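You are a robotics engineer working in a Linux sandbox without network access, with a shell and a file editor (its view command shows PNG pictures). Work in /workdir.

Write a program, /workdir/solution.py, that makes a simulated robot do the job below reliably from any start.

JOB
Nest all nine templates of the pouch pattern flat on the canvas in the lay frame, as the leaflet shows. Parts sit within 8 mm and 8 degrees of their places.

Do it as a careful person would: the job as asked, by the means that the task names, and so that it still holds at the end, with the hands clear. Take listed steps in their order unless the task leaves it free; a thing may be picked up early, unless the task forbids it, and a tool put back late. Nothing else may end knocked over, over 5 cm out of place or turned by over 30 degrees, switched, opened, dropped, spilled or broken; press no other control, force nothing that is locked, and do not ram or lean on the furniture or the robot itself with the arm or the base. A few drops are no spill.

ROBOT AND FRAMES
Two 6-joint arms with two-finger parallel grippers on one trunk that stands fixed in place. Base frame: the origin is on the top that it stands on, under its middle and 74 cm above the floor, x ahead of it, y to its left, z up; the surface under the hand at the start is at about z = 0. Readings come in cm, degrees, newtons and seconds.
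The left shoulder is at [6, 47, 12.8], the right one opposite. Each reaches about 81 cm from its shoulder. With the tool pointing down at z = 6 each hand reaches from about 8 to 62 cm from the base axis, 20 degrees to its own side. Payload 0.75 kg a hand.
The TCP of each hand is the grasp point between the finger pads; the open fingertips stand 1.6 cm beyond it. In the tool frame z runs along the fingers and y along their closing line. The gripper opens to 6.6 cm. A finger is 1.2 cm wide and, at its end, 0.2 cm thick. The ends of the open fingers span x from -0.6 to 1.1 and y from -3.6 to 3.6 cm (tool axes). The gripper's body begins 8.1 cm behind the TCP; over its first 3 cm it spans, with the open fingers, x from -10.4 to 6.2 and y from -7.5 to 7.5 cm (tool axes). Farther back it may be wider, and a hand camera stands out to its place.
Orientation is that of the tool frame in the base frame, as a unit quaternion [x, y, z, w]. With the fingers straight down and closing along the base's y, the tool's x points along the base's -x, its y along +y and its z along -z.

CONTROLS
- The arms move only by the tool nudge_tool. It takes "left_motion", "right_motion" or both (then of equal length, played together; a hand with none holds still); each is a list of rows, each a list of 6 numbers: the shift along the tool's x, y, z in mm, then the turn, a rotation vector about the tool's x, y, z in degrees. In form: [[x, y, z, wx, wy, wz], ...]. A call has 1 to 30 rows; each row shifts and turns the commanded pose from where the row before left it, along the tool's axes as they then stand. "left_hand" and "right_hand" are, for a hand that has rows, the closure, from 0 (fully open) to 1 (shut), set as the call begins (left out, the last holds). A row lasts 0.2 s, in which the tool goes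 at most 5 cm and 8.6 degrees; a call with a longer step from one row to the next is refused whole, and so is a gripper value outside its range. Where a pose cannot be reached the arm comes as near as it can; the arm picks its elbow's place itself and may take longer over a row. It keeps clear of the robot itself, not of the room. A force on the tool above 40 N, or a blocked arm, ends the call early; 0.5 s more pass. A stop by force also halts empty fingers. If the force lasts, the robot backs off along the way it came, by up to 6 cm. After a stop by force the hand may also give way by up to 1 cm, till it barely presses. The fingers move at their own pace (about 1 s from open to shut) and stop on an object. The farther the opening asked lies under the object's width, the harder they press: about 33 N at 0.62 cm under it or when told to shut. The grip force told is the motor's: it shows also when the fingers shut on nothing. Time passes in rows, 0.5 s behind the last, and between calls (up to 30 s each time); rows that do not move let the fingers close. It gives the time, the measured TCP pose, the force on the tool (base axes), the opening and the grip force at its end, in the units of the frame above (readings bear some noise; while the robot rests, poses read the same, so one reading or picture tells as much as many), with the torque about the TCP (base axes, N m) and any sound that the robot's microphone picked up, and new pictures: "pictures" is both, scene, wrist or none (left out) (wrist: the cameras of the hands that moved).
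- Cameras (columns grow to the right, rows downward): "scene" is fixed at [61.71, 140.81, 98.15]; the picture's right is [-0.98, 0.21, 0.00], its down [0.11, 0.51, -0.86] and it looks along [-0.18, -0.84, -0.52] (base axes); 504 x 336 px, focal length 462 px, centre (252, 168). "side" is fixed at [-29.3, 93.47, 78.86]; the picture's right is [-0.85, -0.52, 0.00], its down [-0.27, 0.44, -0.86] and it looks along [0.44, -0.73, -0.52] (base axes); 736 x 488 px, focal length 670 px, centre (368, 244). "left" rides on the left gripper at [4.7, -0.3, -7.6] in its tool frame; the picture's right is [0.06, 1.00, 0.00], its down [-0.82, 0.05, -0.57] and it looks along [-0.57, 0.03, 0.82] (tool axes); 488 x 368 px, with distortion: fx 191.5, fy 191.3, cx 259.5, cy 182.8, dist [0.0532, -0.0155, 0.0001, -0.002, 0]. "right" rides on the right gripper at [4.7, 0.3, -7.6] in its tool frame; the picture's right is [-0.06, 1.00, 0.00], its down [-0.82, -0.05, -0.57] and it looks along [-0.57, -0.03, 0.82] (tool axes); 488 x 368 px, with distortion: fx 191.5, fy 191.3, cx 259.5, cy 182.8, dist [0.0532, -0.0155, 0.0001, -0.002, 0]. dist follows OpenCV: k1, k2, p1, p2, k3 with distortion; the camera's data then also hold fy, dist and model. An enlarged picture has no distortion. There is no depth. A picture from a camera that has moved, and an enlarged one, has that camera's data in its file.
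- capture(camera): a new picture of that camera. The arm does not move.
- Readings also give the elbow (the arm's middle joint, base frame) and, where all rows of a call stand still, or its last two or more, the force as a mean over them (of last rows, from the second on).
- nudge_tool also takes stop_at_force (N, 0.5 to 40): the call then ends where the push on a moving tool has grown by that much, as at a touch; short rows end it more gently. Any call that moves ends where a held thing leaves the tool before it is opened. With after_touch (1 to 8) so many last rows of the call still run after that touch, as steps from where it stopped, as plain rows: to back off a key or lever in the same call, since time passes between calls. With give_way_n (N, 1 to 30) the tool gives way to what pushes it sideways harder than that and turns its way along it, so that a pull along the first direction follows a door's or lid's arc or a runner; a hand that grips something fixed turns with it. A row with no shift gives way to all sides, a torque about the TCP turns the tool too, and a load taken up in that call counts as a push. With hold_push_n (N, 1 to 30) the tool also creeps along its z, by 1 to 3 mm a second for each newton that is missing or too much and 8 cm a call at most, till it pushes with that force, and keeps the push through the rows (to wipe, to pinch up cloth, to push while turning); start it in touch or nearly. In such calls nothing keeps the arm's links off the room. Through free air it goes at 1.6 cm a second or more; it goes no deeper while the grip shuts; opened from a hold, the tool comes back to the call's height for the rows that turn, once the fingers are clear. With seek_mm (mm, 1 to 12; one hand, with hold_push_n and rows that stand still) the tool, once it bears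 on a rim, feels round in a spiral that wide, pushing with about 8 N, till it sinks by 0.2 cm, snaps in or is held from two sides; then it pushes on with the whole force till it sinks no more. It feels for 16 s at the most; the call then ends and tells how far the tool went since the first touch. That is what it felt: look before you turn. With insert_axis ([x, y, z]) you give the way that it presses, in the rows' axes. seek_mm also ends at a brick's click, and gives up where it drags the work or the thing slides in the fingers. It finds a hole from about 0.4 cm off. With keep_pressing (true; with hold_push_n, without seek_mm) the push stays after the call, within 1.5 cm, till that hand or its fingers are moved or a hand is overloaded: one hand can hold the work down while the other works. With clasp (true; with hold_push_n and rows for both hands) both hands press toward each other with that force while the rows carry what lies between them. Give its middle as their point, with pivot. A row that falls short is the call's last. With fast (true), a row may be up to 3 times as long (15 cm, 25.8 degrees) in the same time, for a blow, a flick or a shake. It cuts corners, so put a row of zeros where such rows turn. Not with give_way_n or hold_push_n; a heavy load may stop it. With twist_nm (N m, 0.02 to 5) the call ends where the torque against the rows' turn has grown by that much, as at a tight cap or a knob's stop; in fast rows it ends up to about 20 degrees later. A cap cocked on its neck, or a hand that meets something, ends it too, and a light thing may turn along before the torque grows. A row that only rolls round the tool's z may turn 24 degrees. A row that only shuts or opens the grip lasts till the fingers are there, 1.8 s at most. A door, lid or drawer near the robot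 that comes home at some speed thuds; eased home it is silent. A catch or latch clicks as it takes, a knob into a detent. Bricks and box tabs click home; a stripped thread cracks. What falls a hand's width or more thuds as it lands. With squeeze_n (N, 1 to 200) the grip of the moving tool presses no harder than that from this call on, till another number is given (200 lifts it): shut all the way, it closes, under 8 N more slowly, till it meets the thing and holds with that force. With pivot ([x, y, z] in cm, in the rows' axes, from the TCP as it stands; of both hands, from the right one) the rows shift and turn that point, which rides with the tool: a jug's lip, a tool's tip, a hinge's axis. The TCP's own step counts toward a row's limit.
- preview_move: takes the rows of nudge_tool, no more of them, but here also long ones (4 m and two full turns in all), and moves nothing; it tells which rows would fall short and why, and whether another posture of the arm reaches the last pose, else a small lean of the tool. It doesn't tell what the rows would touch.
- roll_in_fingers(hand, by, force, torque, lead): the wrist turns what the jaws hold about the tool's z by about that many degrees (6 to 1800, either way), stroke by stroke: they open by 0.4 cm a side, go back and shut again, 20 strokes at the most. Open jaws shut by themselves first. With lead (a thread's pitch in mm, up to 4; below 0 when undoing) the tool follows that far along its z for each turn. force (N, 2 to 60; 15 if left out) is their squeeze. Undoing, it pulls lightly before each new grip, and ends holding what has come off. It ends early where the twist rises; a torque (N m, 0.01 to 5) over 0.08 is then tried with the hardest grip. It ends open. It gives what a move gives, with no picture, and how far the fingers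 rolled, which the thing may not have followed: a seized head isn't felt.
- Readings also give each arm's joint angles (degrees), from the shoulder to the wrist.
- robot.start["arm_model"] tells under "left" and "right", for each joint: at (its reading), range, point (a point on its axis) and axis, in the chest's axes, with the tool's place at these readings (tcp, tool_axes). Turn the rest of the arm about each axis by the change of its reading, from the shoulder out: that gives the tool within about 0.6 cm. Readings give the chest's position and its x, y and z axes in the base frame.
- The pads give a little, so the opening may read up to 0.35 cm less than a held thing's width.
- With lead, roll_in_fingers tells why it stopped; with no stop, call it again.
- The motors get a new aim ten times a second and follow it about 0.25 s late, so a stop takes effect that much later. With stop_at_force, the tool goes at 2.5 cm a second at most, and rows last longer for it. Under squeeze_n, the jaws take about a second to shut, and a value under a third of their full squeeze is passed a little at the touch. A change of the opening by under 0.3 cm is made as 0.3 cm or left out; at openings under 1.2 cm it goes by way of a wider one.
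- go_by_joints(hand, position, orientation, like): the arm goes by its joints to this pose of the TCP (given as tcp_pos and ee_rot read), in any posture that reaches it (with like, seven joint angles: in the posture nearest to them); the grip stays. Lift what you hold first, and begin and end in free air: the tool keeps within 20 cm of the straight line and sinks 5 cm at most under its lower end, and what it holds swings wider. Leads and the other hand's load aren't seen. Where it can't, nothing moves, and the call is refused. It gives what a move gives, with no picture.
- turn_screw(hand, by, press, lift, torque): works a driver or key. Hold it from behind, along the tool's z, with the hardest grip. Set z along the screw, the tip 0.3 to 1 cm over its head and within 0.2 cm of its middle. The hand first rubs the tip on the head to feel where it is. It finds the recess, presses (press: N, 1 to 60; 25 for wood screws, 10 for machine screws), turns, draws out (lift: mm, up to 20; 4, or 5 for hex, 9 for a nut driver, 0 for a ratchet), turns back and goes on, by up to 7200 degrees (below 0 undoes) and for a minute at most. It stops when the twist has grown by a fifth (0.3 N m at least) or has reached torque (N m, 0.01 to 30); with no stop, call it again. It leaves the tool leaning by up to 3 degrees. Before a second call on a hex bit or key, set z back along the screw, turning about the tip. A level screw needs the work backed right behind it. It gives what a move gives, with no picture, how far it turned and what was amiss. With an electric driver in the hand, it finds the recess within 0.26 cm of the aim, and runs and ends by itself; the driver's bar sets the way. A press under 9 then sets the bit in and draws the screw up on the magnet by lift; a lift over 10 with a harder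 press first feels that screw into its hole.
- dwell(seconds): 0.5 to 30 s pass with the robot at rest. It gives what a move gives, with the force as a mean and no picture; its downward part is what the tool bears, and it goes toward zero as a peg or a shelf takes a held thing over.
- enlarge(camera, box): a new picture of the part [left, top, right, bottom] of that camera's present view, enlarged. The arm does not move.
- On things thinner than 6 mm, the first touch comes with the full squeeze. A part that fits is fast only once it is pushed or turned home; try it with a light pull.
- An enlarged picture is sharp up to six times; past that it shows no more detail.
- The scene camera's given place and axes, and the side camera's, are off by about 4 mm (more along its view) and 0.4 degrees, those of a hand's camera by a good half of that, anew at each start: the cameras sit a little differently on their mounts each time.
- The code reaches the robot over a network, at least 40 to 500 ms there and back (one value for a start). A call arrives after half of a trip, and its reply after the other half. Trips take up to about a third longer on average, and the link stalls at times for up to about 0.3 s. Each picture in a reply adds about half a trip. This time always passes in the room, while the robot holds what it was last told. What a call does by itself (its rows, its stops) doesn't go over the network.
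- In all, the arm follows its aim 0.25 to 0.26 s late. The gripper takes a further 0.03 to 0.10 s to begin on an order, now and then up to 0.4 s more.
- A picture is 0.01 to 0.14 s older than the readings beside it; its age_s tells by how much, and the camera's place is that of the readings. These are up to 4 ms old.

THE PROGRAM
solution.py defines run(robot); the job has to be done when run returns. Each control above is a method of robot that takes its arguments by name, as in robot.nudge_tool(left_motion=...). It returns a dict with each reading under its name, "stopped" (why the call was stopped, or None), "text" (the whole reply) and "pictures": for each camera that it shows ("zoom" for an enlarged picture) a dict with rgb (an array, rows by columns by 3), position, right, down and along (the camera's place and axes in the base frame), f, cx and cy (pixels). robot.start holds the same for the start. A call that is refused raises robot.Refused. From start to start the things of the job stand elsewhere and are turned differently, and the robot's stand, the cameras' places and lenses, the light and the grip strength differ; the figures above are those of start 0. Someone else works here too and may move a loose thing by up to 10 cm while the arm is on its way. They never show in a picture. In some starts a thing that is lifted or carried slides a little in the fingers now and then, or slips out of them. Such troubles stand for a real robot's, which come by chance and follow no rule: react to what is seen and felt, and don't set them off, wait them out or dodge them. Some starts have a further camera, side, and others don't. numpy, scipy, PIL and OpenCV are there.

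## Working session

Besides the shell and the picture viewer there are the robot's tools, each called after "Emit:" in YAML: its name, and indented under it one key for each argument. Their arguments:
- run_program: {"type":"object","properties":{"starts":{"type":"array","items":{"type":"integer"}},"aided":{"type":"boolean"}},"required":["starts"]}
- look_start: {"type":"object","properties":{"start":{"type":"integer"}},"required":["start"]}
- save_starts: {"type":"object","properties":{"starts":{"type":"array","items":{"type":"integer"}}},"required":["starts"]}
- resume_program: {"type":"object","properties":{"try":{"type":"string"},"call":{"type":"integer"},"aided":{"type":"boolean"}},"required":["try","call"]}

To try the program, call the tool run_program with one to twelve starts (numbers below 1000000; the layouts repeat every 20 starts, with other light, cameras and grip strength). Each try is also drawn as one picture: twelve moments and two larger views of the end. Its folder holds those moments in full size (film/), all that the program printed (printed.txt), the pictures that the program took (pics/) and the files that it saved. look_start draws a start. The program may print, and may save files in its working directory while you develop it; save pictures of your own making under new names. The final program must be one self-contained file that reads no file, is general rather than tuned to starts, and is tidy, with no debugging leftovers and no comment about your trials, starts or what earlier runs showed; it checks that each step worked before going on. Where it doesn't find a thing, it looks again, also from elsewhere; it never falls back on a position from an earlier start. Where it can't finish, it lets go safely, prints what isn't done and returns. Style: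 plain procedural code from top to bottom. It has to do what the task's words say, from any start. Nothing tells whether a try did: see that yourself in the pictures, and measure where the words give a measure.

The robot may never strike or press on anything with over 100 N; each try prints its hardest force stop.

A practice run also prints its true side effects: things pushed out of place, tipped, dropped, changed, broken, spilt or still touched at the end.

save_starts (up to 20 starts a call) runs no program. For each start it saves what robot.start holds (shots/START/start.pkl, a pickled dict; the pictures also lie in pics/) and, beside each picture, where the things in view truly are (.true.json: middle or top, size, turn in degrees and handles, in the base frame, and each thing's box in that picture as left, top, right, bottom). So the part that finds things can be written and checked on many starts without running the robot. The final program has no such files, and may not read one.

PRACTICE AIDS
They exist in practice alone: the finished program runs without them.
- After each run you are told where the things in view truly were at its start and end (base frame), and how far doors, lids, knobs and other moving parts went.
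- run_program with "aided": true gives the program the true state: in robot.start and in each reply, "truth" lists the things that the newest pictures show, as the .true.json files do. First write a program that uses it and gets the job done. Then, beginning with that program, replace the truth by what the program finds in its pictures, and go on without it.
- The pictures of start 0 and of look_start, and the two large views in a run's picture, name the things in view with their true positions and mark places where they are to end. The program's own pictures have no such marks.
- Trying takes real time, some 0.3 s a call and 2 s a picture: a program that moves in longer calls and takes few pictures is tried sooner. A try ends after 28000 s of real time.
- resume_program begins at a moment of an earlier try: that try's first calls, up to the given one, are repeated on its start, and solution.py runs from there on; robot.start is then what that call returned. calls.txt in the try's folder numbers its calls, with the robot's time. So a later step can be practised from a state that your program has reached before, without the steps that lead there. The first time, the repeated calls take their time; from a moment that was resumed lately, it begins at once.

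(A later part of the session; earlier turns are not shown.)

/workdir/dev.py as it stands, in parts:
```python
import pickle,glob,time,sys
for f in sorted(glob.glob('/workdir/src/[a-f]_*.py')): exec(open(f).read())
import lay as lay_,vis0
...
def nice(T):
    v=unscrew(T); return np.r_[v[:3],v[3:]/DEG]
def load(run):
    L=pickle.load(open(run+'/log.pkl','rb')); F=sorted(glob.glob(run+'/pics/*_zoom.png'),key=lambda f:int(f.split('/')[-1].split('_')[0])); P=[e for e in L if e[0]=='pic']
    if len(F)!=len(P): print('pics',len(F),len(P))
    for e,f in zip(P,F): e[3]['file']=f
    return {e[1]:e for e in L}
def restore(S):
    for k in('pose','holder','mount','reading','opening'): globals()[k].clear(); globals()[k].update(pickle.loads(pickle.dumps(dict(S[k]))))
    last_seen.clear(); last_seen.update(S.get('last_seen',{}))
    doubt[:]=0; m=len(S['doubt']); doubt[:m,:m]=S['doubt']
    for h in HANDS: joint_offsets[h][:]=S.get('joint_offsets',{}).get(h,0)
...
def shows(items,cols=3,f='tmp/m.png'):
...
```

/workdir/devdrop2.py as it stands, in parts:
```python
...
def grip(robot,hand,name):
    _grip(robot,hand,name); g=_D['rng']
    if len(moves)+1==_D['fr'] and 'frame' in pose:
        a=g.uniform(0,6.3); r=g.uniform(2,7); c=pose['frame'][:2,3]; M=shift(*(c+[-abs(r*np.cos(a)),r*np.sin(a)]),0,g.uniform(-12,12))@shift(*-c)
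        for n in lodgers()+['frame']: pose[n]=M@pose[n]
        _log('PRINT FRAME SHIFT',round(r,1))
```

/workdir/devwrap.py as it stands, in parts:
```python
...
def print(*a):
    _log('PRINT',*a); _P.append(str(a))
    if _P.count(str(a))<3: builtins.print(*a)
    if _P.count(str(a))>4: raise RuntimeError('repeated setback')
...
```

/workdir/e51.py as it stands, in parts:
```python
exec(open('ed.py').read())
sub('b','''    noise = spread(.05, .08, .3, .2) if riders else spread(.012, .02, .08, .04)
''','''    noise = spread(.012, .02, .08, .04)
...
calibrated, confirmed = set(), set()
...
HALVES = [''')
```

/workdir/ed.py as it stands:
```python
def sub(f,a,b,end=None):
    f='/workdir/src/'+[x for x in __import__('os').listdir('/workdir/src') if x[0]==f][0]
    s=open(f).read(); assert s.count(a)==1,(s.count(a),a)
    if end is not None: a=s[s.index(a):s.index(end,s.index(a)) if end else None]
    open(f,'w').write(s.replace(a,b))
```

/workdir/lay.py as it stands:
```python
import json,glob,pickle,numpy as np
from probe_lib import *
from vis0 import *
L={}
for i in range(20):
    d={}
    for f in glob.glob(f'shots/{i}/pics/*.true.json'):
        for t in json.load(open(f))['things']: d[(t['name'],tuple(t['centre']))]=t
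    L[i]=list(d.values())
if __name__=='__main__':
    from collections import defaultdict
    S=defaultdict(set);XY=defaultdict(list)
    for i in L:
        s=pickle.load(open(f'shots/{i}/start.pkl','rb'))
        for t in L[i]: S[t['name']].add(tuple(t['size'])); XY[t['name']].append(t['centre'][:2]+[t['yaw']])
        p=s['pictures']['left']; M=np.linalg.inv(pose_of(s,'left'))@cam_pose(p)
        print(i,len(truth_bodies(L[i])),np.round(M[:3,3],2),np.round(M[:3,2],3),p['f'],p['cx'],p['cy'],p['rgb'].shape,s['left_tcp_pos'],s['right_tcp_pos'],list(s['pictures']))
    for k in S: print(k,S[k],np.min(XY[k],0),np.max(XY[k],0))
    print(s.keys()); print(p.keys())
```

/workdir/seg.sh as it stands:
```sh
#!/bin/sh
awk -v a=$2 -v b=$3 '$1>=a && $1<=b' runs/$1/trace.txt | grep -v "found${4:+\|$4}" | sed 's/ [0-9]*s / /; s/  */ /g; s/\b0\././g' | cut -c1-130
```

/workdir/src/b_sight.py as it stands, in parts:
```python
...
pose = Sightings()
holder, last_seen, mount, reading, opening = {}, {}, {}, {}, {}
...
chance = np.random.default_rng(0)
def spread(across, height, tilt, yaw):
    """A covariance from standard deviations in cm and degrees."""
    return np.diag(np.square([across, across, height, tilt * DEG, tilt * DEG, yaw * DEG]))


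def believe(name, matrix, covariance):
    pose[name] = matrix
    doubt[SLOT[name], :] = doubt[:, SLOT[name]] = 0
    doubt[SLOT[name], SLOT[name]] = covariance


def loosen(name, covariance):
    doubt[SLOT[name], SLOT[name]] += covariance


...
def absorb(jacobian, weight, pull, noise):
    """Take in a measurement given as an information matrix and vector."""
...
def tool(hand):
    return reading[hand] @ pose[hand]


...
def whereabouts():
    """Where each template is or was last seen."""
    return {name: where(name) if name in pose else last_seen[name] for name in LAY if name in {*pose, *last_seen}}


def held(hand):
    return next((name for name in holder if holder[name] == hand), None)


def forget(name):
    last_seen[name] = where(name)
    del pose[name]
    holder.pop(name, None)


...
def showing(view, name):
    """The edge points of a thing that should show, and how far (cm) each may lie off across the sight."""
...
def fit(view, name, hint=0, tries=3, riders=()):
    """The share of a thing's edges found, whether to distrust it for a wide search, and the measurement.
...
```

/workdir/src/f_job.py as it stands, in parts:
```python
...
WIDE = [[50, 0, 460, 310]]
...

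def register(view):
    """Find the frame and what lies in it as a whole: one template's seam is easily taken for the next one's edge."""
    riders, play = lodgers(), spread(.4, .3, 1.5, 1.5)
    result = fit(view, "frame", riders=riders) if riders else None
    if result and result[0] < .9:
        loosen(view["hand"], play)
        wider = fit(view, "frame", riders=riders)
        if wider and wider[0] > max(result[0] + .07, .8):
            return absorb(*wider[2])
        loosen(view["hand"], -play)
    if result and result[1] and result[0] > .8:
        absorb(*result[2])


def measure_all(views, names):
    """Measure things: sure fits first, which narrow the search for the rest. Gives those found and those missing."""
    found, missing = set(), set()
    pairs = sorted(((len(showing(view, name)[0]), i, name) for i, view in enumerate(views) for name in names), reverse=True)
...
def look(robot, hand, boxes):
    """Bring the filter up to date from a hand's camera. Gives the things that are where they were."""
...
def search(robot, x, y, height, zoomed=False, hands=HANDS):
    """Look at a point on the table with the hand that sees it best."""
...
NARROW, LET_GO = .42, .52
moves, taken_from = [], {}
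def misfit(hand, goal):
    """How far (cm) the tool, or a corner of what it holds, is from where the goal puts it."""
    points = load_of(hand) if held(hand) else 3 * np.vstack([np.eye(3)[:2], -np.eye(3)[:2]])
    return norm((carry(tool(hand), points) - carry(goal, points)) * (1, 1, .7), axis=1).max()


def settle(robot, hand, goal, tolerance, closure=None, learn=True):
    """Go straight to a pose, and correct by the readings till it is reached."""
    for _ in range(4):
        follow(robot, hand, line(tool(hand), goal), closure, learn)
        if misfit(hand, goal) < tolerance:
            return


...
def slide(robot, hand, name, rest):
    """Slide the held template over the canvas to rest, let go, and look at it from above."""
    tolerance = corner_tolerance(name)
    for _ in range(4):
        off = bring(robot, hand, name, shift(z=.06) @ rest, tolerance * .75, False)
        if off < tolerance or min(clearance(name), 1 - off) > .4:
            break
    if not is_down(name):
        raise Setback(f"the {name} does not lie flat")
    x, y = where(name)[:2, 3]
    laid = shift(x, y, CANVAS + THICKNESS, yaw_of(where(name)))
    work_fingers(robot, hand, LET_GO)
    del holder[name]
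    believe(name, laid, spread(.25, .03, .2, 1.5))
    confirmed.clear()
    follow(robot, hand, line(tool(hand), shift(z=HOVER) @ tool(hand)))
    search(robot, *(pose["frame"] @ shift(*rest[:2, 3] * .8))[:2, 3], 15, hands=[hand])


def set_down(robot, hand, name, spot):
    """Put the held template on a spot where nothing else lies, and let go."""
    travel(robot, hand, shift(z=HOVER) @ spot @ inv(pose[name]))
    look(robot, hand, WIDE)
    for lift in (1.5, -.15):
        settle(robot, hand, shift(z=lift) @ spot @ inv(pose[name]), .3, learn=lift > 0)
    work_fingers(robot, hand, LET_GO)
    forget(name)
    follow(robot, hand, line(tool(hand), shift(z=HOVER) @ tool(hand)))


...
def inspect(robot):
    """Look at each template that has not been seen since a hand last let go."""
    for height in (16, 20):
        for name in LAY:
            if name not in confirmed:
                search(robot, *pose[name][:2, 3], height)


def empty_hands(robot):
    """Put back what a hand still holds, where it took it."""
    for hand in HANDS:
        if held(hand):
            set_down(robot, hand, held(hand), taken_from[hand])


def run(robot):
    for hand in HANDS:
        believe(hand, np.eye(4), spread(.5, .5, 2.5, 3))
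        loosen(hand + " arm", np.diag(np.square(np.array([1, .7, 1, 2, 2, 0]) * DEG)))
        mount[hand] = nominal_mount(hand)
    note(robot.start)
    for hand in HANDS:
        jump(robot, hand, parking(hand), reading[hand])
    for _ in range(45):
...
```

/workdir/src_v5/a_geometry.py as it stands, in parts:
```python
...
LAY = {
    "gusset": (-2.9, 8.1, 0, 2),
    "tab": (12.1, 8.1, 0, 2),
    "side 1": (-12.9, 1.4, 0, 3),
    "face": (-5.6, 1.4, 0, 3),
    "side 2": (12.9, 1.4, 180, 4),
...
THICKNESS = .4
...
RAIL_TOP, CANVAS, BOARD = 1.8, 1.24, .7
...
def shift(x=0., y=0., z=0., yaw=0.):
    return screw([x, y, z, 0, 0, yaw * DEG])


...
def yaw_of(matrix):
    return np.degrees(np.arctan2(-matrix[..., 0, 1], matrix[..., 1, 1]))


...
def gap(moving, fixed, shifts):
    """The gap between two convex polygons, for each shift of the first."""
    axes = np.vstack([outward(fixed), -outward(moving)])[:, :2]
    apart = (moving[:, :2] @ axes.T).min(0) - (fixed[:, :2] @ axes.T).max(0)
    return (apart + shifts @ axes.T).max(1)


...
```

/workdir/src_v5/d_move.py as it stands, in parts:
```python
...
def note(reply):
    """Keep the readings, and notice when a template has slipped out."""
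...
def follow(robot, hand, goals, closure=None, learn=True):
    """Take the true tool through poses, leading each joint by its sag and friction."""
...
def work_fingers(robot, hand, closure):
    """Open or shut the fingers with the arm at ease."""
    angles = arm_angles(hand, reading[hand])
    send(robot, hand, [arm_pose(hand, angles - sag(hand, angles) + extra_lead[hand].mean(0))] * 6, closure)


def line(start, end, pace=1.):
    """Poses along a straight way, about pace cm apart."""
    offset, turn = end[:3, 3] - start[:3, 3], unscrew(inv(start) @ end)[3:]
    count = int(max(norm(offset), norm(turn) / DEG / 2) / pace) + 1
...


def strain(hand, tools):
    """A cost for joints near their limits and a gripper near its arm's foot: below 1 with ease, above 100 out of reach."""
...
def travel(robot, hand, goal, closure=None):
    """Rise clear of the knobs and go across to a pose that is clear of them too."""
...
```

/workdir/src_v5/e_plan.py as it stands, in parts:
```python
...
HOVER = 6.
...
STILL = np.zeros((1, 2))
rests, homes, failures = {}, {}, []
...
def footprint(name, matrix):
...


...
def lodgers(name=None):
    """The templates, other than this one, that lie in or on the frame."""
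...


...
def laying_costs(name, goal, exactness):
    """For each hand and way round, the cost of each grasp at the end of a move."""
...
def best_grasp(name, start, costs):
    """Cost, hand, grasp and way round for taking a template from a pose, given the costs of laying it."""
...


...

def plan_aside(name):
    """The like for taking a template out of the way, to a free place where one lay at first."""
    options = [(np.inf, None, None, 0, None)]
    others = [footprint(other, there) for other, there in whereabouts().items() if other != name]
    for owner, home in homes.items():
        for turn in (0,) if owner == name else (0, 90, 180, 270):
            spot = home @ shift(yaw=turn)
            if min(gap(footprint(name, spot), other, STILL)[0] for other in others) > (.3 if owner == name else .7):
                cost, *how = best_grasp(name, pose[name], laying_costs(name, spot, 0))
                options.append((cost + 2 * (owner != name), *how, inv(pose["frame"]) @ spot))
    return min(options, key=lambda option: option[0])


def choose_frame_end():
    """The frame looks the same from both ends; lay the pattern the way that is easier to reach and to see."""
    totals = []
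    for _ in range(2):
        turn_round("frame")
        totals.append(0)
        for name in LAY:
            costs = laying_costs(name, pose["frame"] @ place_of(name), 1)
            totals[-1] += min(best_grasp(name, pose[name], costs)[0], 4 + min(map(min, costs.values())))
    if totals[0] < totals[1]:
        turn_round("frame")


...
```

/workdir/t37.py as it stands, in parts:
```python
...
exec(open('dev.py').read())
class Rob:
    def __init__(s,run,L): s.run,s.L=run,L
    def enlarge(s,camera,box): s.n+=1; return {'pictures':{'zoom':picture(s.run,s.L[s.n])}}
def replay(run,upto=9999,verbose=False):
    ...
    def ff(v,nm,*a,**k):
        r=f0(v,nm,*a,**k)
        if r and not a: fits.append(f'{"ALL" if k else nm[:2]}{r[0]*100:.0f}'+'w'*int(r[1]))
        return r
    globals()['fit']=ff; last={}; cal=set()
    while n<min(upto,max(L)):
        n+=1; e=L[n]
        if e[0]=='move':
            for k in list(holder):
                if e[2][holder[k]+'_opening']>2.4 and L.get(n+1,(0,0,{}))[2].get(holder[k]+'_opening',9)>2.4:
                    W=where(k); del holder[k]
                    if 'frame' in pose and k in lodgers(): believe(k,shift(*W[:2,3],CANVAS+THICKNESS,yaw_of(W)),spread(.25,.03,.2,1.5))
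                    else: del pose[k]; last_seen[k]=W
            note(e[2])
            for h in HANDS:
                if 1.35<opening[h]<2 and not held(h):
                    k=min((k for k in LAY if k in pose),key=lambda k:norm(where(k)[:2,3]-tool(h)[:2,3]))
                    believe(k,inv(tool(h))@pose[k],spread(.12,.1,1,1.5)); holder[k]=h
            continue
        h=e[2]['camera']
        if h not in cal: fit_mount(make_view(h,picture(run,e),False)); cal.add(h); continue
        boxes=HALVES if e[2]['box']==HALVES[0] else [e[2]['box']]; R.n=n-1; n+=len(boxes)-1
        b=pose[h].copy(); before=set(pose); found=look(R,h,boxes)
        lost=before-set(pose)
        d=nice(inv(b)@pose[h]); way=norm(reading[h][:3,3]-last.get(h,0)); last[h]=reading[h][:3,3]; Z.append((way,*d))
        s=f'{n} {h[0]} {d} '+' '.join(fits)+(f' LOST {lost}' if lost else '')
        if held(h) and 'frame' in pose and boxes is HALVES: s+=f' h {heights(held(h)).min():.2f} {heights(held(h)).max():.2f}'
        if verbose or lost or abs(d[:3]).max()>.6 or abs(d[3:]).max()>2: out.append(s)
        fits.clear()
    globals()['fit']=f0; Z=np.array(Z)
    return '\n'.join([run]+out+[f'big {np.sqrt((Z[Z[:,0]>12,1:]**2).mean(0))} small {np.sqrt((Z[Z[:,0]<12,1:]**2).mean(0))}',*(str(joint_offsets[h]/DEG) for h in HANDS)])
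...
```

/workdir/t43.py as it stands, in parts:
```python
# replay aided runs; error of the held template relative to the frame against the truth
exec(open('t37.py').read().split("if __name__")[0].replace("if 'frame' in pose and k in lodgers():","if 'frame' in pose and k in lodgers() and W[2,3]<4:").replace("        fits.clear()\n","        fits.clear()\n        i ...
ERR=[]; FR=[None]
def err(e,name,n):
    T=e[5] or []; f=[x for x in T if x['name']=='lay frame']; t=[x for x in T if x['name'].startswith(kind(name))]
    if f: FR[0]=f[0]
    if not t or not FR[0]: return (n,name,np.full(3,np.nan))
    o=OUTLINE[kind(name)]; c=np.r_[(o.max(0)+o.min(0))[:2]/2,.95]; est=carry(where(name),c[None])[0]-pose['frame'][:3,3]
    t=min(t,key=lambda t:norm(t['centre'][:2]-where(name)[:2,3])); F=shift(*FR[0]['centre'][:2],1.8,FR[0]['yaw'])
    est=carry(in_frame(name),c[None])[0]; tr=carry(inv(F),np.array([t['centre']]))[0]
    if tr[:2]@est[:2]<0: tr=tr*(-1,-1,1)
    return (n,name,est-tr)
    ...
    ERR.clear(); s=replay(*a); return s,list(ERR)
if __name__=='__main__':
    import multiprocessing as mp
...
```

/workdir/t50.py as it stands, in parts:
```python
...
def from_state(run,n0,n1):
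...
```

```bash
cd /workdir && python - <<'E'
s=open('e51.py').read()
i=s.index("sub('a'"); s="exec(open('ed.py').read())\n"+s[i:].replace("sub('a'","sub('b'",1)
exec(s)
E
sed -n '/^def measure_all/,/^def search/p' src/f_job.py
python - <<'E'
s=open('/workdir/t37.py').read()
s=s.replace("believe(k,shift(*W[:2,3],CANVAS+THICKNESS,yaw_of(W)),spread(.25,.03,.2,1.5))","believe(k,shift(*W[:2,3],CANVAS+THICKNESS,yaw_of(W)),spread(.25,.03,.2,1.5)); confirmed.clear(); last['k']=k")
s=s.replace("        if held(h) and 'frame' in pose and boxes is HALVES: s+=","        k=last.pop('k',None)\n        if k and k not in confirmed: s+=' UNCONFIRMED '+k; lost=1\n        if held(h) and 'frame' in pose and boxes is HALVES: s+=")
open('/workdir/t37.py','w').write(s)
E
time python t37.py $(ls runs | grep "^015") 2>&1 | cut -c1-220
```

```text
def measure_all(views, names):
    """Measure things: sure fits first, which narrow the search for the rest. Gives those found and those missing."""
    found, missing, glimpsed = set(), set(), set()
    pairs = [(len(showing(view, name)[0]), i, name) for i, view in enumerate(views) for name in names]
    for final in (False, True):
        for pair in sorted(pairs, reverse=True):
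            view, name = views[pair[1]], pair[2]
            result = fit(view, name)
            if result and result[0] >= ((.85 if result[1] else .7) if final else SURE):
                absorb(*result[2])
                found.add(name)
                pairs.remove(pair)
                if result[0] >= SURE and knob_shows(view, name, seen_from(view, name)[0]):
                    confirmed.add(name)
            elif result and final:
                (missing if in_view(view, name) > .25 else glimpsed).add(name)
    return found, (missing if found - set(holder) else missing | glimpsed) - found


def agreement(views, name):
    results = [fit(view, name) for view in views]
    return min((result[0] for result in results if result), default=0)


def allow_for_slide(views, name):
    """A held template may creep in the fingers; one that fits much better elsewhere has slid between them."""
    loosen(name, spread(.03, .05, .2, .2))
    before, closing = agreement(views, name), pose[name][1, :3]
    if before < .85:
        sideways = np.cross((0, 0, 1), closing)
        ways = np.array([(*.4 * sideways, 0, 0, 0), (0, 0, .5, 0, 0, 0), (0, 0, 0, 0, 0, 8 * DEG),
                         np.r_[KNOB_TOP * sideways, closing] * 5 * DEG])
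        loosen(name, ways.T @ ways)
        if agreement(views, name) < before + .15:
            loosen(name, -ways.T @ ways)


def find(views, names):
    for view in views:
        for name in names:
            if name not in pose:
                discover(view, name)


def look(robot, hand, boxes):
    """Bring the filter up to date from a hand's camera. Gives the things that are where they were."""
    views = [make_view(hand, zoom(robot, hand, box)) for box in boxes]
    if held(hand):
        allow_for_slide(views, held(hand))
    for view in views if "frame" in pose else ():
        register(view)
    found, missing = measure_all(views, things())
    if missing - set(holder) and not found - set(holder):
        loosen(hand, spread(.5, .5, 2, 2))
        again, missing = measure_all(views, missing)
        found |= again
    find(views, unknown())
    for covariance in (spread(.3, 0, 0, 4), spread(.3, .2, 4, 5)):
        for name in missing:
            loosen(name, covariance)
        again, missing = measure_all(views, missing)
        found |= again
    for name in missing - set(holder):
        forget(name)
    find(views, [name for name in unknown() if name in missing])
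    return found


def search(robot, x, y, height, zoomed=False, hands=HANDS):
runs/015_start11
5 l [-0.06  0.04  0.02 -2.06 -2.84 -0.21] 
8 r [-0.03 -0.01  0.01 -0.98  2.15  0.17] 
10 l [ 0.02 -0.09 -0.21  2.75 -1.27  0.4 ] 
12 l [-0.08 -0.01  0.07 -0.01  0.2  -2.34] fr100w fa100w fl100 po100
19 l [-0.61 -0.04 -0.1  -0.04  1.07 -0.61] gu100w fa100 fl100 po100
big [0.22 0.15 0.09 0.85 0.81 0.5 ] small [0.09 0.05 0.03 0.35 0.33 0.23]
[ 0.78 -0.82  0.94 -3.07 -1.88  0.  ]
[ 0.06  0.53 -0.5  -1.85  1.6   0.  ]
runs/015_start17
5 l [ 0.04  0.03  0.04 -0.85  2.12  0.01] 
8 r [-0.03  0.04  0.03 -2.15 -1.24 -0.42] 
16 r [ 0.09  0.03 -0.    0.37  0.19 -2.54] fr100w bo100w so100 si100 ta100
20 l [ 0.09  0.42  0.1   0.18 -2.24  1.06] gu100w fa100 fl100 po100
big [0.08 0.14 0.05 0.57 0.69 0.29] small [0.03 0.05 0.03 0.16 0.18 0.32]
[-1.14 -0.09  0.15  2.42 -1.09  0.  ]
[-0.84  0.27 -0.26  1.85  0.73  0.  ]
runs/015_start30
5 l [-0.   -0.04  0.06  2.35  0.27 -0.02] 
8 r [-0.    0.02 -0.11 -0.23 -2.71 -0.32] 
10 l [ 0.17  0.05 -0.08 -0.58  2.2   0.34] 
12 l [-0.09 -0.12  0.25  0.25  0.21  2.13] fr100w fa100w fl100 po100
15 r [ 0.18  0.22  0.13 -0.5   0.45 -2.15] fr100w bo100w so100 si100
48 r [ 0.01  0.07 -0.01 -0.02 -0.01 -0.01] ta0 si100w ta0 ta0w ta0w ta0w ta0w LOST {'tab'}
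84 r [-0.2  -0.    0.3   2.71 -0.89 -0.06] ALL100 fr92 gu100 bo100 fr99
big [0.15 0.19 0.13 0.79 0.74 0.41] small [0.04 0.05 0.06 0.31 0.22 0.3 ]
[ 0.23  0.64 -0.71  0.75  2.26  0.  ]
[-0.52 -0.02  0.32  2.16 -0.55  0.  ]
runs/015_start32
5 l [ 0.07  0.02 -0.06 -0.27  4.1   0.06] 
12 l [ 0.06 -0.08  0.23 -2.    0.31  1.66] fa100w fl100
18 l [-0.1  -0.41 -0.09  2.06 -0.47  1.43] gu100w fl100 fr100 po100 fa97
28 l [ 0.12  0.83  0.09 -0.29 -0.14 -0.03] gu89 fr98w gu89 gu89
big [0.12 0.21 0.09 0.66 0.77 0.41] small [0.04 0.05 0.06 0.22 0.13 0.1 ]
[-1.99 -0.15  0.02  4.09 -1.16  0.  ]
[-0.31  0.45 -0.37  0.47  0.66  0.  ]
runs/015_start33
8 r [ 0.    0.04 -0.14  0.78  2.69  0.34] 
12 l [-0.02  0.09 -0.01  0.05  0.04  2.74] fr100w fa100w fl100 gu100
43 r [ 0.1  -0.12 -0.05 -1.78 -3.15 -1.94] si100w ta100 si100
54 r [ 0.05 -0.15  0.07  0.32  0.17 -2.11] ta78 ta80 ALL99w fr100 gu85w ta83 gu85w ta83
big [0.07 0.09 0.12 0.46 0.84 0.73] small [0.05 0.03 0.08 0.21 0.24 0.09]
[-0.15 -0.13  0.29 -0.11 -0.82  0.  ]
[ 1.05  0.2  -0.26 -2.76 -0.01  0.  ]
runs/015_start36
134 r [ 0.01  0.06 -0.11 -0.25 -2.32 -0.42] ALL91w si98w so92 fr80 bo100 so90 fr90
big [0.08 0.1  0.07 0.43 0.59 0.16] small [0.04 0.05 0.04 0.15 0.3  0.26]
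[ 0.46 -0.23  0.77 -1.5  -1.45  0.  ]
[-0.19  0.01 -0.16  0.26 -0.02  0.  ]
runs/015_start38
5 l [ 0.04  0.02 -0.03 -1.03  3.53 -0.18] 
10 l [-0.2   0.14  0.05 -3.88 -1.64  0.48] 
121 r [-0.15  0.03  0.25  1.65  2.82 -0.01] ta96 ta97 ALL98w ALL88 ALL100w fr100 fr100w ta97 ta96 h 0.53 0.86
135 r [-0.03 -0.01 -0.11 -1.45 -3.28 -0.12] ALL98w fr98 gu100 bo100
big [0.16 0.21 0.09 0.86 0.98 0.37] small [0.03 0.04 0.06 0.38 0.4  0.09]
[-1.92 -0.09 -0.01  4.03 -1.51  0.  ]
[ 1.15  0.06 -0.06 -2.09 -1.34  0.  ]
runs/015_start39
31 l [-0.29  0.67 -0.01  0.07 -0.46  0.34] gu100w fa100 fl100
98 r [-0.18  0.15  0.19  1.64  2.76  0.16] ta100 ta100 ALL86w ALL95w ALL100w fr100 ta100 fr92 ta100 fr92 h 0.38 0.71
110 r [ 0.22 -0.42 -0.13 -1.87 -2.1  -0.31] ALL100w fr100 gu100
314 l [ 0.26 -0.09 -0.15 -1.37 -2.1  -0.11] po100 po98 ALL70 ALL96w ALL100w fr97 po98 fr90 po100 fr90 h -0.03 0.09
big [0.15 0.2  0.09 0.54 0.37 0.22] small [0.07 0.07 0.06 0.41 0.57 0.17]
[-0.95 -0.54  0.49  1.16 -1.5   0.  ]
[-0.17  0.22 -0.33 -1.08  1.75  0.  ]
runs/015_start6
8 r [-0.03  0.05 -0.14 -1.6  -2.15 -0.32] 
19 l [ 0.63  0.03  0.08  0.31 -0.2   0.43] gu100w fa100 fl100
54 r [-0.02 -0.3  -0.02  2.36  0.15  0.53] si100w ta100
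big [0.16 0.1  0.09 0.81 0.52 0.17] small [0.05 0.06 0.05 0.24 0.17 0.19]
[-0.5   0.67 -0.61  1.75  1.25  0.  ]
[-0.87 -0.12  0.19  2.74  0.15  0.  ]
runs/015_start7
5 l [-0.05 -0.01  0.11  0.69 -2.23  0.  ] 
8 r [ 0.04 -0.03  0.01  2.45  3.49  0.02] 
15 r [ 0.03  0.01  0.06  2.06 -2.08 -2.31] fr100w so100w si100 si100
58 r [-0.45 -1.15  0.02 -0.44  0.54 -0.1 ] ta79 ta79 ALL99w fr100 gu100 ta82 so100 bo100 ta82
big [0.15 0.25 0.09 0.73 0.9  0.48] small [0.06 0.08 0.05 0.32 0.22 0.1 ]
[ 0.89  0.35 -0.16 -1.6   0.75  0.  ]
[ 2.09 -0.52  0.93 -3.93 -2.81  0.  ]
runs/015_start9
5 l [-0.04  0.03  0.06 -1.54 -2.31  0.18] 
10 l [-0.06 -0.08 -0.16  2.12 -0.71 -0.95] 
50 r [-0.06  0.15 -0.   -1.75 -2.18 -1.1 ] si100w ta100 si100 so100 bo100
180 r [-0.04  0.    0.02 -0.01  0.03 -0.08] si0 so77 si0 so77 si0w si0w si0w si0w LOST {'side 2'}
big [0.14 0.1  0.07 0.75 0.76 0.42] small [0.03 0.05 0.04 0.17 0.18 0.15]
[ 0.56 -0.39  0.25 -2.3  -1.09  0.  ]
[ 0.94  0.09  0.15 -2.44 -1.03  0.  ]
real	5m5.105s
user	9m22.861s
sys	0m40.303s
```

```bash
cd /workdir && python - <<'E'
exec(open('dev.py').read())
shows([('015_start38',121),('015_start39',98),('015_start39',314)],2)
E
./seg.sh 015_start38 108 135 settle; ./seg.sh 015_start39 300 325 settle
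```

```text
108 look r d [ .16 -.2 -.07 -1.09 .71 -.58] so100w ta100 si1100 si2100
110 look r d [ . .02 .01 . -.07 -.11] ta100w so100 si2100 si1100
112 look r d [-. -.02 .02 .01 -.14 -.02] ta98
113 held 1.63
113 LOWER tab 
116 look r d [-.08 .28 .02 .49 -.34 .11] fr100w ta91 gu100 ta88
121 look r d [-. -.08 .03 -.8 .16 .06] fr88w fr96w ta97 ta96 fr88
121 bring z1.00 off .09 [ .03 -. -.07 -.44 -.86 .14] gap .27 h .87 .97
125 look r d [ .02 -.01 -.02 -.52 .25 .02] fr89 fr95 ta100 ta100 fr91
125 bring z0.12 off .05 [ .02 -.04 .02 -.4 -.54 .05] gap .28 h .10 .16
125 SLIDE tab
131 look r d [ .02 .02 .01 .51 .42 -.25] fr82 fr92 ta100 ta100 fr88 fr92
131 bring z0.06 off .11 [-.07 -.04 .05 .59 -.17 .31] gap .13 h .08 .13
133 search [29.46 -7.18 15. ]
135 look r d [-.12 -.06 -.03 .67 -.7 -.01] fr98w gu100 ta100 bo100
135 LAID tab [-.03 -.07 -. .02 .01 .28]
135 PICK right side 1 pitch 0 head -30
301 look l d [ .17 -.37 -.03 .42 .09 .11] fr99w po79 si2100 fa100 gu100 po79
304 look l d [-.03 -.08 -.02 -.31 .37 .06] fr97w fr100 po100 po100 si2100
304 bring z1.00 off .12 [ .07 .05 .06 -.9 -.34 -.42] gap .29 h .99 1.11
310 look l d [-.11 .01 -.03 -.37 -.04 .04] fr95 po100 po98 fr100 si2100
310 bring z0.12 off .22 [-.15 -.04 .19 -.41 .17 -.22] gap .21 h .28 .33
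310 SLIDE pocket
314 look l d [ .14 -.05 .04 .27 .03 .05] fr90 po98 po100 fr60 fr90 fr86
314 bring z0.06 off .13 [ .1 -.04 -.06 .02 -.28 -.14] gap -.01 h -.02 .02
316 search [16.16 12.35 15. ]
318 look l d [-.19 .14 -.05 .11 -.57 -.1 ] fr100w bo100 si2100 gu100 po100 ta100 si1100 fa100
318 LAID pocket [ .07 -.02 -.01 -.02 -.04 .03]
318 PICK right sole pitch 24 head -120
322 look r d [ .11 .02 .1 -.05 -.39 .1 ] so100w
325 look r d [-.03 .18 -.05 .8 .08 -.07] so100w
```

View /workdir/tmp/m.png

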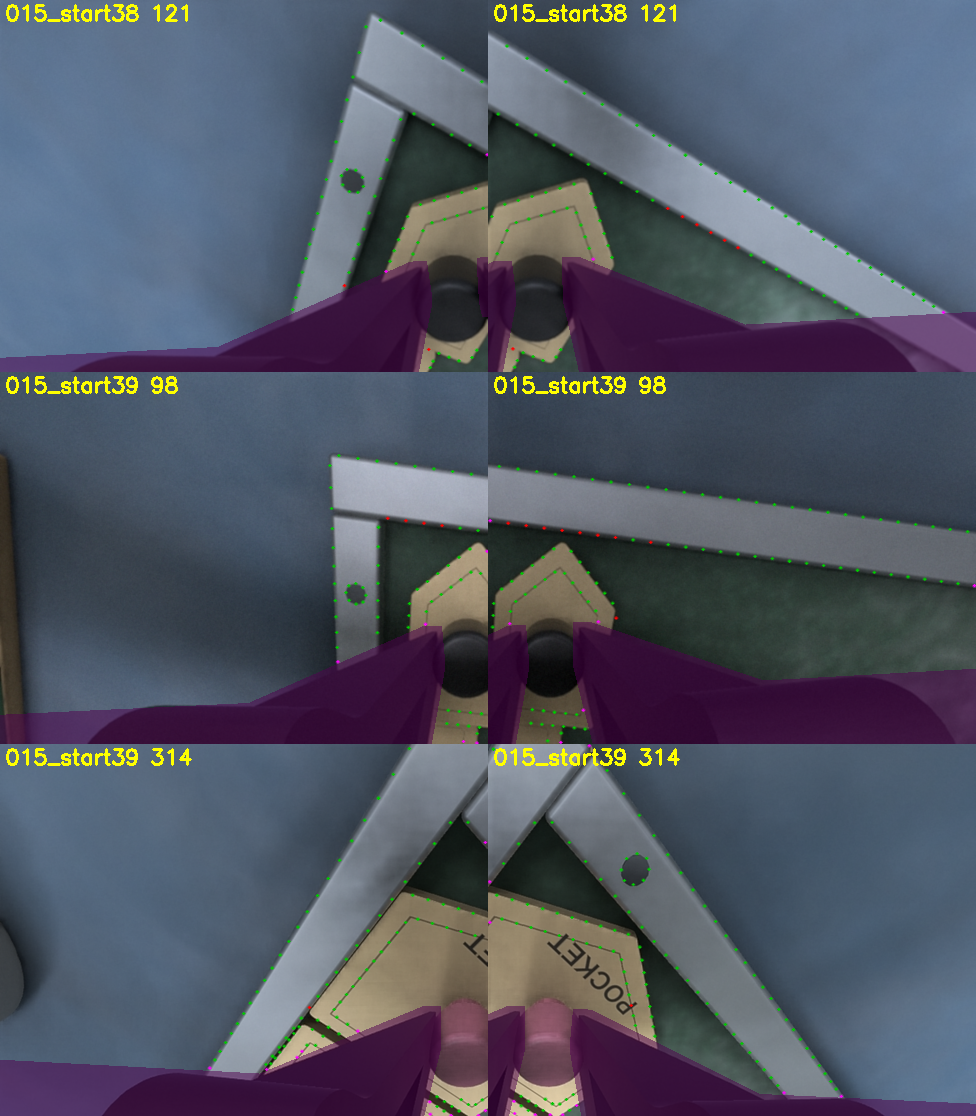

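```bash
cd /workdir && cat > e52.py <<'E'
exec(open('ed.py').read())
sub('f','def register(view):','''def register(view):
    """Find the frame and what lies in it as a whole: one template's seam is easily taken for the next one's edge."""
    riders, play = lodgers(), spread(.4, .15, .5, 1)
    if sum(len(showing(view, rider)[0]) for rider in riders) < 50:
        return
    result = fit(view, "frame", riders=riders)
    if result and result[0] < .87:
        loosen(view["hand"], play)
        wider = fit(view, "frame", riders=riders)
        if wider and wider[0] > max(result[0] + .1, .85):
            return absorb(*wider[2])
        loosen(view["hand"], -play)
    if result and result[1] and result[0] > .8:
        absorb(*result[2])


''','def measure_all(')
sub('e','def plan_aside(name):','''def spare_spots(name):
    """Free places outside the frame where a template lay at first, each with a cost."""
    others, spots = [footprint(other, there) for other, there in whereabouts().items() if other != name], []
    for owner, home in homes.items():
        for turn in (0,) if owner == name else (0, 90, 180, 270):
            spot = home @ shift(yaw=turn)
            if min(gap(footprint(name, spot), other, STILL)[0] for other in others) > (.3 if owner == name else .7):
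                spots.append((2 * (owner != name), spot))
    return spots


def plan_aside(name):
    """A plan for taking a template out of the way."""
    options = [(np.inf, None, None, 0, None)]
    for extra, spot in spare_spots(name):
        cost, *how = best_grasp(name, pose[name], laying_costs(name, spot, 0))
        options.append((cost + extra, *how, inv(pose["frame"]) @ spot))
    return min(options, key=lambda option: option[0])


''','def choose_frame_end')
sub('f','''    """Put the held template on a spot where nothing else lies, and let go."""''','''    """Lower the held template on a spot, step by step till it rests, and let go."""
    travel(robot, hand, shift(z=HOVER) @ spot @ inv(pose[name]))
    look(robot, hand, WIDE)
    settle(robot, hand, shift(z=3.5) @ spot @ inv(pose[name]), .3)
    for lift in (2.5, 1.6, .7, -.15):
        goal = shift(z=lift) @ spot @ inv(pose[name])
        follow(robot, hand, line(tool(hand), goal), learn=False)
        if misfit(hand, goal) > 1:
            break
''','''    work_fingers(robot, hand, LET_GO)
    forget(name)''')
sub('f','''    """Put back what a hand still holds, where it took it."""''','''    """Put what a hand still holds on a spare spot that it can reach, or else where it took it."""
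    for name, hand in list(holder.items()):
        options = [(cost + strain(hand, np.array([spot @ inv(pose[name])]))[0] + chance.uniform(0, 2), spot)
                   for cost, spot in (*spare_spots(name), (12, taken_from[hand]))]
        set_down(robot, hand, name, min(options, key=lambda option: option[0])[1])


''','def run(robot)')
sub('f','''15, hands=[hand])
''','''15, hands=[hand])
    if name in pose and name not in confirmed:
        forget(name)
''')
sub('f','''    """Look at each template that has not been seen since a hand last let go."""''','''    """Look at each template that has not been seen clearly since a hand last let go; failing that, seek it anew."""
    for height in (16, 20):
        for name in LAY:
            if name not in confirmed:
                search(robot, *pose[name][:2, 3], height)
    for name in set(LAY) & set(pose) - confirmed:
        forget(name)


''','def empty_hands')
E
python e52.py && python t50.py 017_start15:629:641 017_start15:634:647 017_start15:686:687 017_start11:235:235 015_start38:120:121 015_start39:97:98 015_start39:313:314; time python t43.py 016_start0:105 016_start10:130 016_start{1,2,3,4,5,8}:200
```

```text
017_start15
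629 l [ 0.04 -1.35 -0.05  0.39  0.32 -2.07] fl73 fl73 ALL96w fr100 fl73 si100 po100 gu98 fa100 so100 bo100 si100 fl73  0.5s
635 l [-0.05  0.    0.06  0.03 -0.21  0.03] fl85 fl100 ALL98w si100 fa99 fl100 fl85 gu100 fr94 fr75 fl85 fr75  0.2s
641 l [ 0.01  0.02  0.04 -0.08 -0.07  0.03] fl83 fl100 fl86 fl100 ALL99 si100 fa100 fl100 fl81 fr100 fr89 gu100 fl81 fr94  0.2s
017_start15
635 l [-0.07  0.03  0.14 -0.14  0.12  0.01] fl85 fl100 ALL92w si95 fa94 fl100 fl85 fr21 gu100 fl85 fr18  0.3s
641 l [-0.01 -0.    0.03 -0.13  0.05 -0.1 ] fl83 fl100 fl86 fl100 ALL93 si90 fa97 fl100 fl81 fr11 fr94 gu100 si90 fl81 fr9  0.3s
647 l [-0.01  0.    0.03  0.02  0.06  0.05] fl81 fl100 fl81 fl100 ALL94 si90 fa94 fl100 fl81 fr15 gu94 si90 fl81 fr19  0.3s
017_start15
687 l [ 0.    0.   -0.03 -0.05  0.   -0.03] fl88 fl100 ALL90 si89 fa94 fl100 fl88 fr14w fr95 gu100 si92 fl88 fr14  0.2s
017_start11
235 l [ 1.03 -1.76  0.31 -0.51  0.   -3.48] bo98 ALL59w ALL85w fr39w bo98 gu38w fa28w fr39w gu58w fa28w fr77w gu98w fa0w fr75w fa0w  1.0s
015_start38
121 r [-0.03  0.02  0.03  0.46  0.76 -0.02] ta96 ta97 fr100w fr96w ta97 ta96  0.1s
015_start39
98 r [0.01 0.15 0.07 1.   0.27 0.13] ta96 ta95 fr96w ta95 fr88w ta96 fr88w  0.2s
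015_start39
314 l [ 0.14 -0.05  0.05  0.31  0.06  0.04] po100 po100 fr95 po100 po100 fr86 fr83  0.1s
016_start0 
   gu:0.06
016_start10 
   gu:0.07 ta:-0.25
016_start1 
   gu:-0.05 ta:-0.11 si1:-0.07 fa:-0.01 si2:-0.02
016_start2 
   gu:0.01 ta:-0.07 si1:-0.05 fa:0.00
016_start3 
   gu:0.01 ta:-0.00 si1:-0.07
016_start4 
   gu:0.02 ta:-0.02 si1:0.02 fa:-0.00
016_start5 24 l [ 0.02  0.   -0.01  0.1   0.07 -0.33] fr92w fl0w po100w fa100 fr92 fl0 fl0w fl0w fl0w
   gu:-0.01 ta:-0.05 si1:-0.10 fa:0.27
016_start8 
   gu:-0.01 ta:0.36 si1:0.08 fa:-0.04
gusset 43 mean [0.01 0.02 0.03] rms [0.05 0.16 0.06] max [0.11 0.6  0.12]
tab 26 mean [ 0.   -0.   -0.06] rms [0.04 0.07 0.19] max [0.09 0.13 0.43]
side 1 25 mean [-0.03  0.01 -0.02] rms [0.1  0.1  0.08] max [0.19 0.18 0.14]
face 16 mean [0.02 0.06 0.04] rms [0.06 0.1  0.12] max [0.13 0.19 0.27]
side 2 3 mean [ 0.02  0.09 -0.02] rms [0.04 0.09 0.04] max [0.07 0.12 0.04]
real	2m26.200s
user	4m20.557s
sys	0m26.079s
```

```bash
cd /workdir && sed -i "s#glob.glob('/workdir/src/\[a-f\]_\*.py')#glob.glob('/workdir/'+__import__('os').environ.get('SRC','src')+'/[a-f]_*.py')#" dev.py && head -3 dev.py && sed -i "s/^class Rob:/confirmed=globals().get('confirmed',set())\nclass Rob:/" t37.py && SRC=src_v5 python t43.py 016_start0:105 016_start10:130 016_start{1,2,3,4,5,8}:200 | grep -v "^016"; python t37.py 016_start8:110:1 016_start10:130:1 | grep "ta\|runs" | cut -c1-150
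```

```text
import pickle,glob,time,sys
for f in sorted(glob.glob('/workdir/'+__import__('os').environ.get('SRC','src')+'/[a-f]_*.py')): exec(open(f).read())
import lay as lay_,vis0
   gu:0.06
   gu:0.07 ta:-0.24
   gu:-0.05 ta:-0.09 si1:-0.07 fa:-0.01 si2:-0.02
   gu:0.01 ta:-0.07 si1:-0.06 fa:0.00
   gu:0.01 ta:-0.00 si1:-0.06
   gu:0.03 ta:-0.04 si1:0.02 fa:-0.01
   gu:-0.01 ta:-0.05 si1:-0.09 fa:0.14
   gu:-0.01 ta:0.05 si1:0.04 fa:-0.05
gusset 43 mean [ 0.01 -0.02  0.03] rms [0.05 0.05 0.06] max [0.12 0.12 0.12]
tab 26 mean [ 0.01  0.   -0.09] rms [0.05 0.07 0.14] max [0.11 0.12 0.27]
side 1 25 mean [-0.02  0.02 -0.03] rms [0.08 0.1  0.07] max [0.19 0.18 0.14]
face 16 mean [-0.    0.06  0.01] rms [0.04 0.1  0.07] max [0.06 0.21 0.15]
side 2 3 mean [ 0.02  0.08 -0.02] rms [0.04 0.09 0.04] max [0.07 0.11 0.04]
runs/016_start8
59 r [-0.06 -0.28 -0.04  0.83 -4.52 -2.93] si100w ta100w so100 si100
62 r [-0.07  0.02  0.08 -0.08 -0.1  -0.21] ta100 so100
64 r [-0.04  0.04  0.04  0.04 -0.12 -0.03] ta100
69 r [-0.01 -0.28  0.14 -0.07  1.28  1.05] ta87 fr100w bo100w ta87 so100 ta87
74 r [ 0.04  0.03  0.03 -0.41  0.   -0.08] ta86 ta100 fr92w fr96w ta100 ta85 gu94 fr92 ta85 h 0.93 0.99
77 r [ 0.01 -0.06  0.02 -0.51  0.05  0.09] ta100 ta100 fr80 fr91 ta100 ta100 fr80 fr87 h 0.03 0.06
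83 r [ 0.05  0.    0.01  0.21 -0.01 -0.11] ta100 ta100 fr92 fr100 ta100 ta100 fr96 h 0.11 0.12
runs/016_start10
68 r [-0.18  0.21 -0.01  0.48 -0.11  0.37] si100w ta100 si100 bo100 so100
71 r [ 0.    0.    0.03  0.15  0.07 -0.08] ta100 si100 so100
75 r [ 0.03  0.    0.04  0.   -0.09  0.08] ta100 si100
79 r [-0.34 -0.22  0.07 -0.05  0.46 -0.14] ta76 ta79 ALL100w fr100 gu100 bo100 ta83 ta83
85 r [-0.    0.02 -0.    0.    0.14 -0.06] ta23 ta80 ALL100 fr100 gu100 bo100 ta80 ta80
91 r [-0.01 -0.02 -0.   -0.08  0.11  0.04] ta100 ta100 ALL91w gu100 fr82 fr91 bo100 ta100 ta100 fr87 fr91 h 0.02 0.06
97 r [-0.02  0.04 -0.   -0.06  0.02  0.1 ] ta100 ta100 ALL88 gu100 fr64 fr95 bo100 ta100 ta100 fr66 h -0.27 -0.24
100 r [ 0.07 -0.04  0.02  0.03  0.21 -0.06] ta100 ta100 ALL94 gu100 fr90 fr93 bo100 ta100 ta100 fr91 h 0.15 0.26
106 r [-0.04  0.01 -0.01  0.03 -0.03  0.01] ta100 ta100 ALL90 gu100 fr67 fr95 bo100 ta100 ta100 fr67 h -0.33 -0.20
111 r [-0.02  0.    0.02 -0.14 -0.02  0.02] ta100 ta100 ALL89 gu100 fr86 fr98 bo100 ta100 ta100 fr84 h 0.15 0.32
117 r [ 0.    0.01 -0.03  0.02  0.02  0.03] ta100 ta96 ALL92 gu100 fr77 fr98 bo100 ta100 ta96 fr63 h -0.32 -0.14
121 r [ 0.01 -0.01  0.    0.02  0.01 -0.04] ta100 ta100 ALL99 gu100 fr100 fr98 bo100 ta100 ta100 h -0.20 -0.15
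```

```bash
cd /workdir && cat > t51.py <<'E'
exec(open('t43.py').read().rsplit("if __name__",1)[0])
import multiprocessing as mp
def two(a):
    ERR.clear(); s=replay(a[0],a[1],True); L={l.split()[0]:l for l in s.split('\n')}; out=[a[0]]
    ks=[k for k in L if k.isdigit()]
    for n,name,e in ERR:
        if abs(e).max()>.25:
            i=ks.index(str(n))
            if L[ks[i-1]] not in ' '.join(out): out.append(L[ks[i-1]])
            out.append(L[str(n)]+f' ERR {e}')
    return '\n'.join(out)
A=[('runs/'+a.split(':')[0],int(a.split(':')[1])) for a in sys.argv[1:]]
with mp.Pool(2) as p:
    for s in p.map(two,A,1): print(s)
E
python t51.py 016_start0:105 016_start{1,2,3,4,5,8}:90 | cut -c1-200
```

```text
runs/016_start0
runs/016_start1
runs/016_start2
runs/016_start3
runs/016_start4
32 l [-0.03 -0.03 -0.16  0.41  0.08  0.05] gu99 gu100 gu100 gu100 fr93w fr100w fr70 h 0.98 1.23
36 l [-0.02 -0.04 -0.03 -0.21 -0.   -0.  ] gu99 gu100 gu100 gu100 fr92 fr100 fr90 h 0.15 0.45 ERR [0.02 0.04 0.29]
39 l [ 0.01  0.01 -0.02 -0.12  0.02 -0.05] gu100 gu100 gu100 gu100 fr90 fr100 fr88 h 0.17 0.49 ERR [-0.    0.05  0.32]
runs/016_start5
runs/016_start8
```

```bash
cd /workdir && cat > t52.py <<'E'
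# from each logged hover look of aided runs, replay the lowering with the present code; errors against the truth
exec(open('t43.py').read().rsplit("if __name__",1)[0])
def lowering(a):
    run,seed,only=a; global chance; chance=np.random.default_rng(seed); L=load(run); R=Rob(run,L); out=[]; fits=[]; f0=fit
    def ff(v,nm,*a,**k):
        r=f0(v,nm,*a,**k)
        if r and not a: fits.append(f'{"ALL" if k else nm[:2]}{r[0]*100:.0f}'+'w'*int(r[1]))
        return r
    globals()['fit']=ff; globals()['find']=lambda *a:None
    bad=[int(l.split()[0]) for l in open(run+'/trace.txt') if 'FRAME SHIFT' in l]; end=bad[0] if bad else 9999
    for e in L.values():
        if e[0]=='pic' and e[5]:
            f=[x for x in e[5] if x['name']=='lay frame']
            if f: FR[0]=f[0]; break
    for n0,e in L.items():
        if n0>end or e[0]!='pic' or e[2]['box']!=WIDE[0] or e[2]['camera'] not in e[4]['holder'].values(): continue
        restore(e[4]); h=e[2]['camera']; name=held(h); n=n0-1; log=[]; k=0
        if only and name[:2] not in only: continue
        while n<max(L) and k<4:
            n+=1; e=L[n]
            if e[0]=='move':
                note(e[2])
                if not 1.3<opening[h]<2: break
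                continue
            if e[2]['camera']!=h or (n>n0 and e[2]['box']!=HALVES[0]): break
            boxes=HALVES if e[2]['box']==HALVES[0] else [e[2]['box']]; R.n=n-1; n+=len(boxes)-1; k+=1
            b=pose[h].copy(); before=set(pose); look(R,h,boxes)
            er=err(L[n],name,n)[2] if 'frame' in pose else np.full(3,9.)
            log.append(f'{run[5:]} {n} {nice(inv(b)@pose[h])} {" ".join(fits)} {before-set(pose) or ""} ERR {er}'); fits.clear()
            if n>n0: out.append((name,er,'\n'.join(log),run,n0))
            if 'frame' not in pose: break
    globals()['fit']=f0
    return out
if __name__=='__main__':
    import multiprocessing as mp
    only=sys.argv[2].split(',') if len(sys.argv)>2 else None
    with mp.Pool(2) as p: O=sum(p.map(lowering,[(r,s,only) for r in sorted(glob.glob('runs/01[678]_*')) for s in range(int(sys.argv[1]))],1),[])
    for k in LAY:
        X=np.array([o[1] for o in O if o[0]==k])
        if len(X): print(k,len(X),'mean',np.nanmean(X,0),'rms',np.sqrt(np.nanmean(X**2,0)),'max',np.nanmax(abs(X),0),'n>.3',(abs(X)>.3).sum(0))
    seen=set()
    for o in sorted(O,key=lambda o:-np.nan_to_num(abs(o[1]).max())):
        if o[3:] not in seen and len(seen)<5: seen.add(o[3:]); print(re.sub(' +',' ',o[2]).replace('0.','.')); print()
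E
sed -i '2i import re' t52.py; time python t52.py 3 gu,ta | cut -c1-200
```

```text
gusset 180 mean [-0.01 -0.01  0.03] rms [0.14 0.1  0.09] max [0.59 0.59 0.65] n>.3 [9 5 2]
tab 108 mean [-0.02 -0.02 -0.06] rms [0.08 0.06 0.22] max [0.26 0.13 0.73] n>.3 [ 0  0 11]
017_start11 63 [-.55 -.25 .04 1.83 -.12 .35] ta86 fr98w ta86 gu100 so100 ta86 ERR [-.11 .03 -.06]
017_start11 67 [-.01 -.02 -.04 -.22 -. . ] ta100 ta76 ta100 ta93 fr100w fr84w ta93 ta88 fr84w ta88 ERR [-.26 -.01 -.6 ]
017_start11 71 [ .01 .02 .08 -.24 .29 -.18] ta88 ta85 fr100 fr91w ta85 ta88 fr91w ta85 ta88 ERR [-.21 -.02 -.73]

017_start15 43 [ .14 .29 .2 .16 -.76 -.66] gu93 gu93 fr97w ERR [-.43 -.4 .68]
017_start15 48 [ .04 -.1 .08 -.38 -.12 .33] gu87 gu85 gu87 gu87 fr89w fr83w gu89 gu87 fr89w fr71 ERR [-.4 -.42 .6 ]
017_start15 54 [-.03 -. .04 .06 -.12 -.11] gu88 gu88 gu89 gu88 fr88w fr100w gu89 gu87 fr91 ERR [-.44 -.39 .65]

016_start10 85 [-.01 .02 -. . .15 -.06] ta71 ta80 ALL100 fr100 gu100 bo100 ta71 ta71 ERR [-.08 .15 .79]
016_start10 91 [-.01 -.01 -.01 -.01 .07 .04] ta86 ta100 ALL92w gu100 fr82 fr93 bo100 ta86 ta100 fr82 ta86 ERR [-.03 .07 .62]

016_start4 27 [ .11 .12 -.11 .3 .51 -.16] gu82 gu98 fr100w gu98 ERR [.01 .59 .3 ]
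016_start4 32 [-.02 -.04 .02 -.33 -.06 -.01] gu91 gu96 gu93 gu95 fr95w fr96 ERR [.04 .56 .01]
016_start4 36 [-.01 -.03 . -.06 .02 .16] gu93 gu96 gu95 gu96 fr48 fr100 fr62 ERR [.06 .58 .07]
016_start4 39 [ .01 .02 -.03 .08 .07 -.1 ] gu93 gu96 gu93 gu96 fr80 fr88 fr82 fr100 ERR [.04 .59 .11]

017_start14 69 [ .39 -.32 -.02 -1.08 .3 -.18] gu98 fr100w gu98 ERR [ .09 -.06 -.08]
017_start14 73 [-.06 -.06 -.11 -.13 -.07 .03] gu95 gu97 gu97 gu95 fr97w fr89 fr86 ERR [ .21 -.05 .18]

real	1m6.517s
user	2m10.886s
sys	0m1.048s
```

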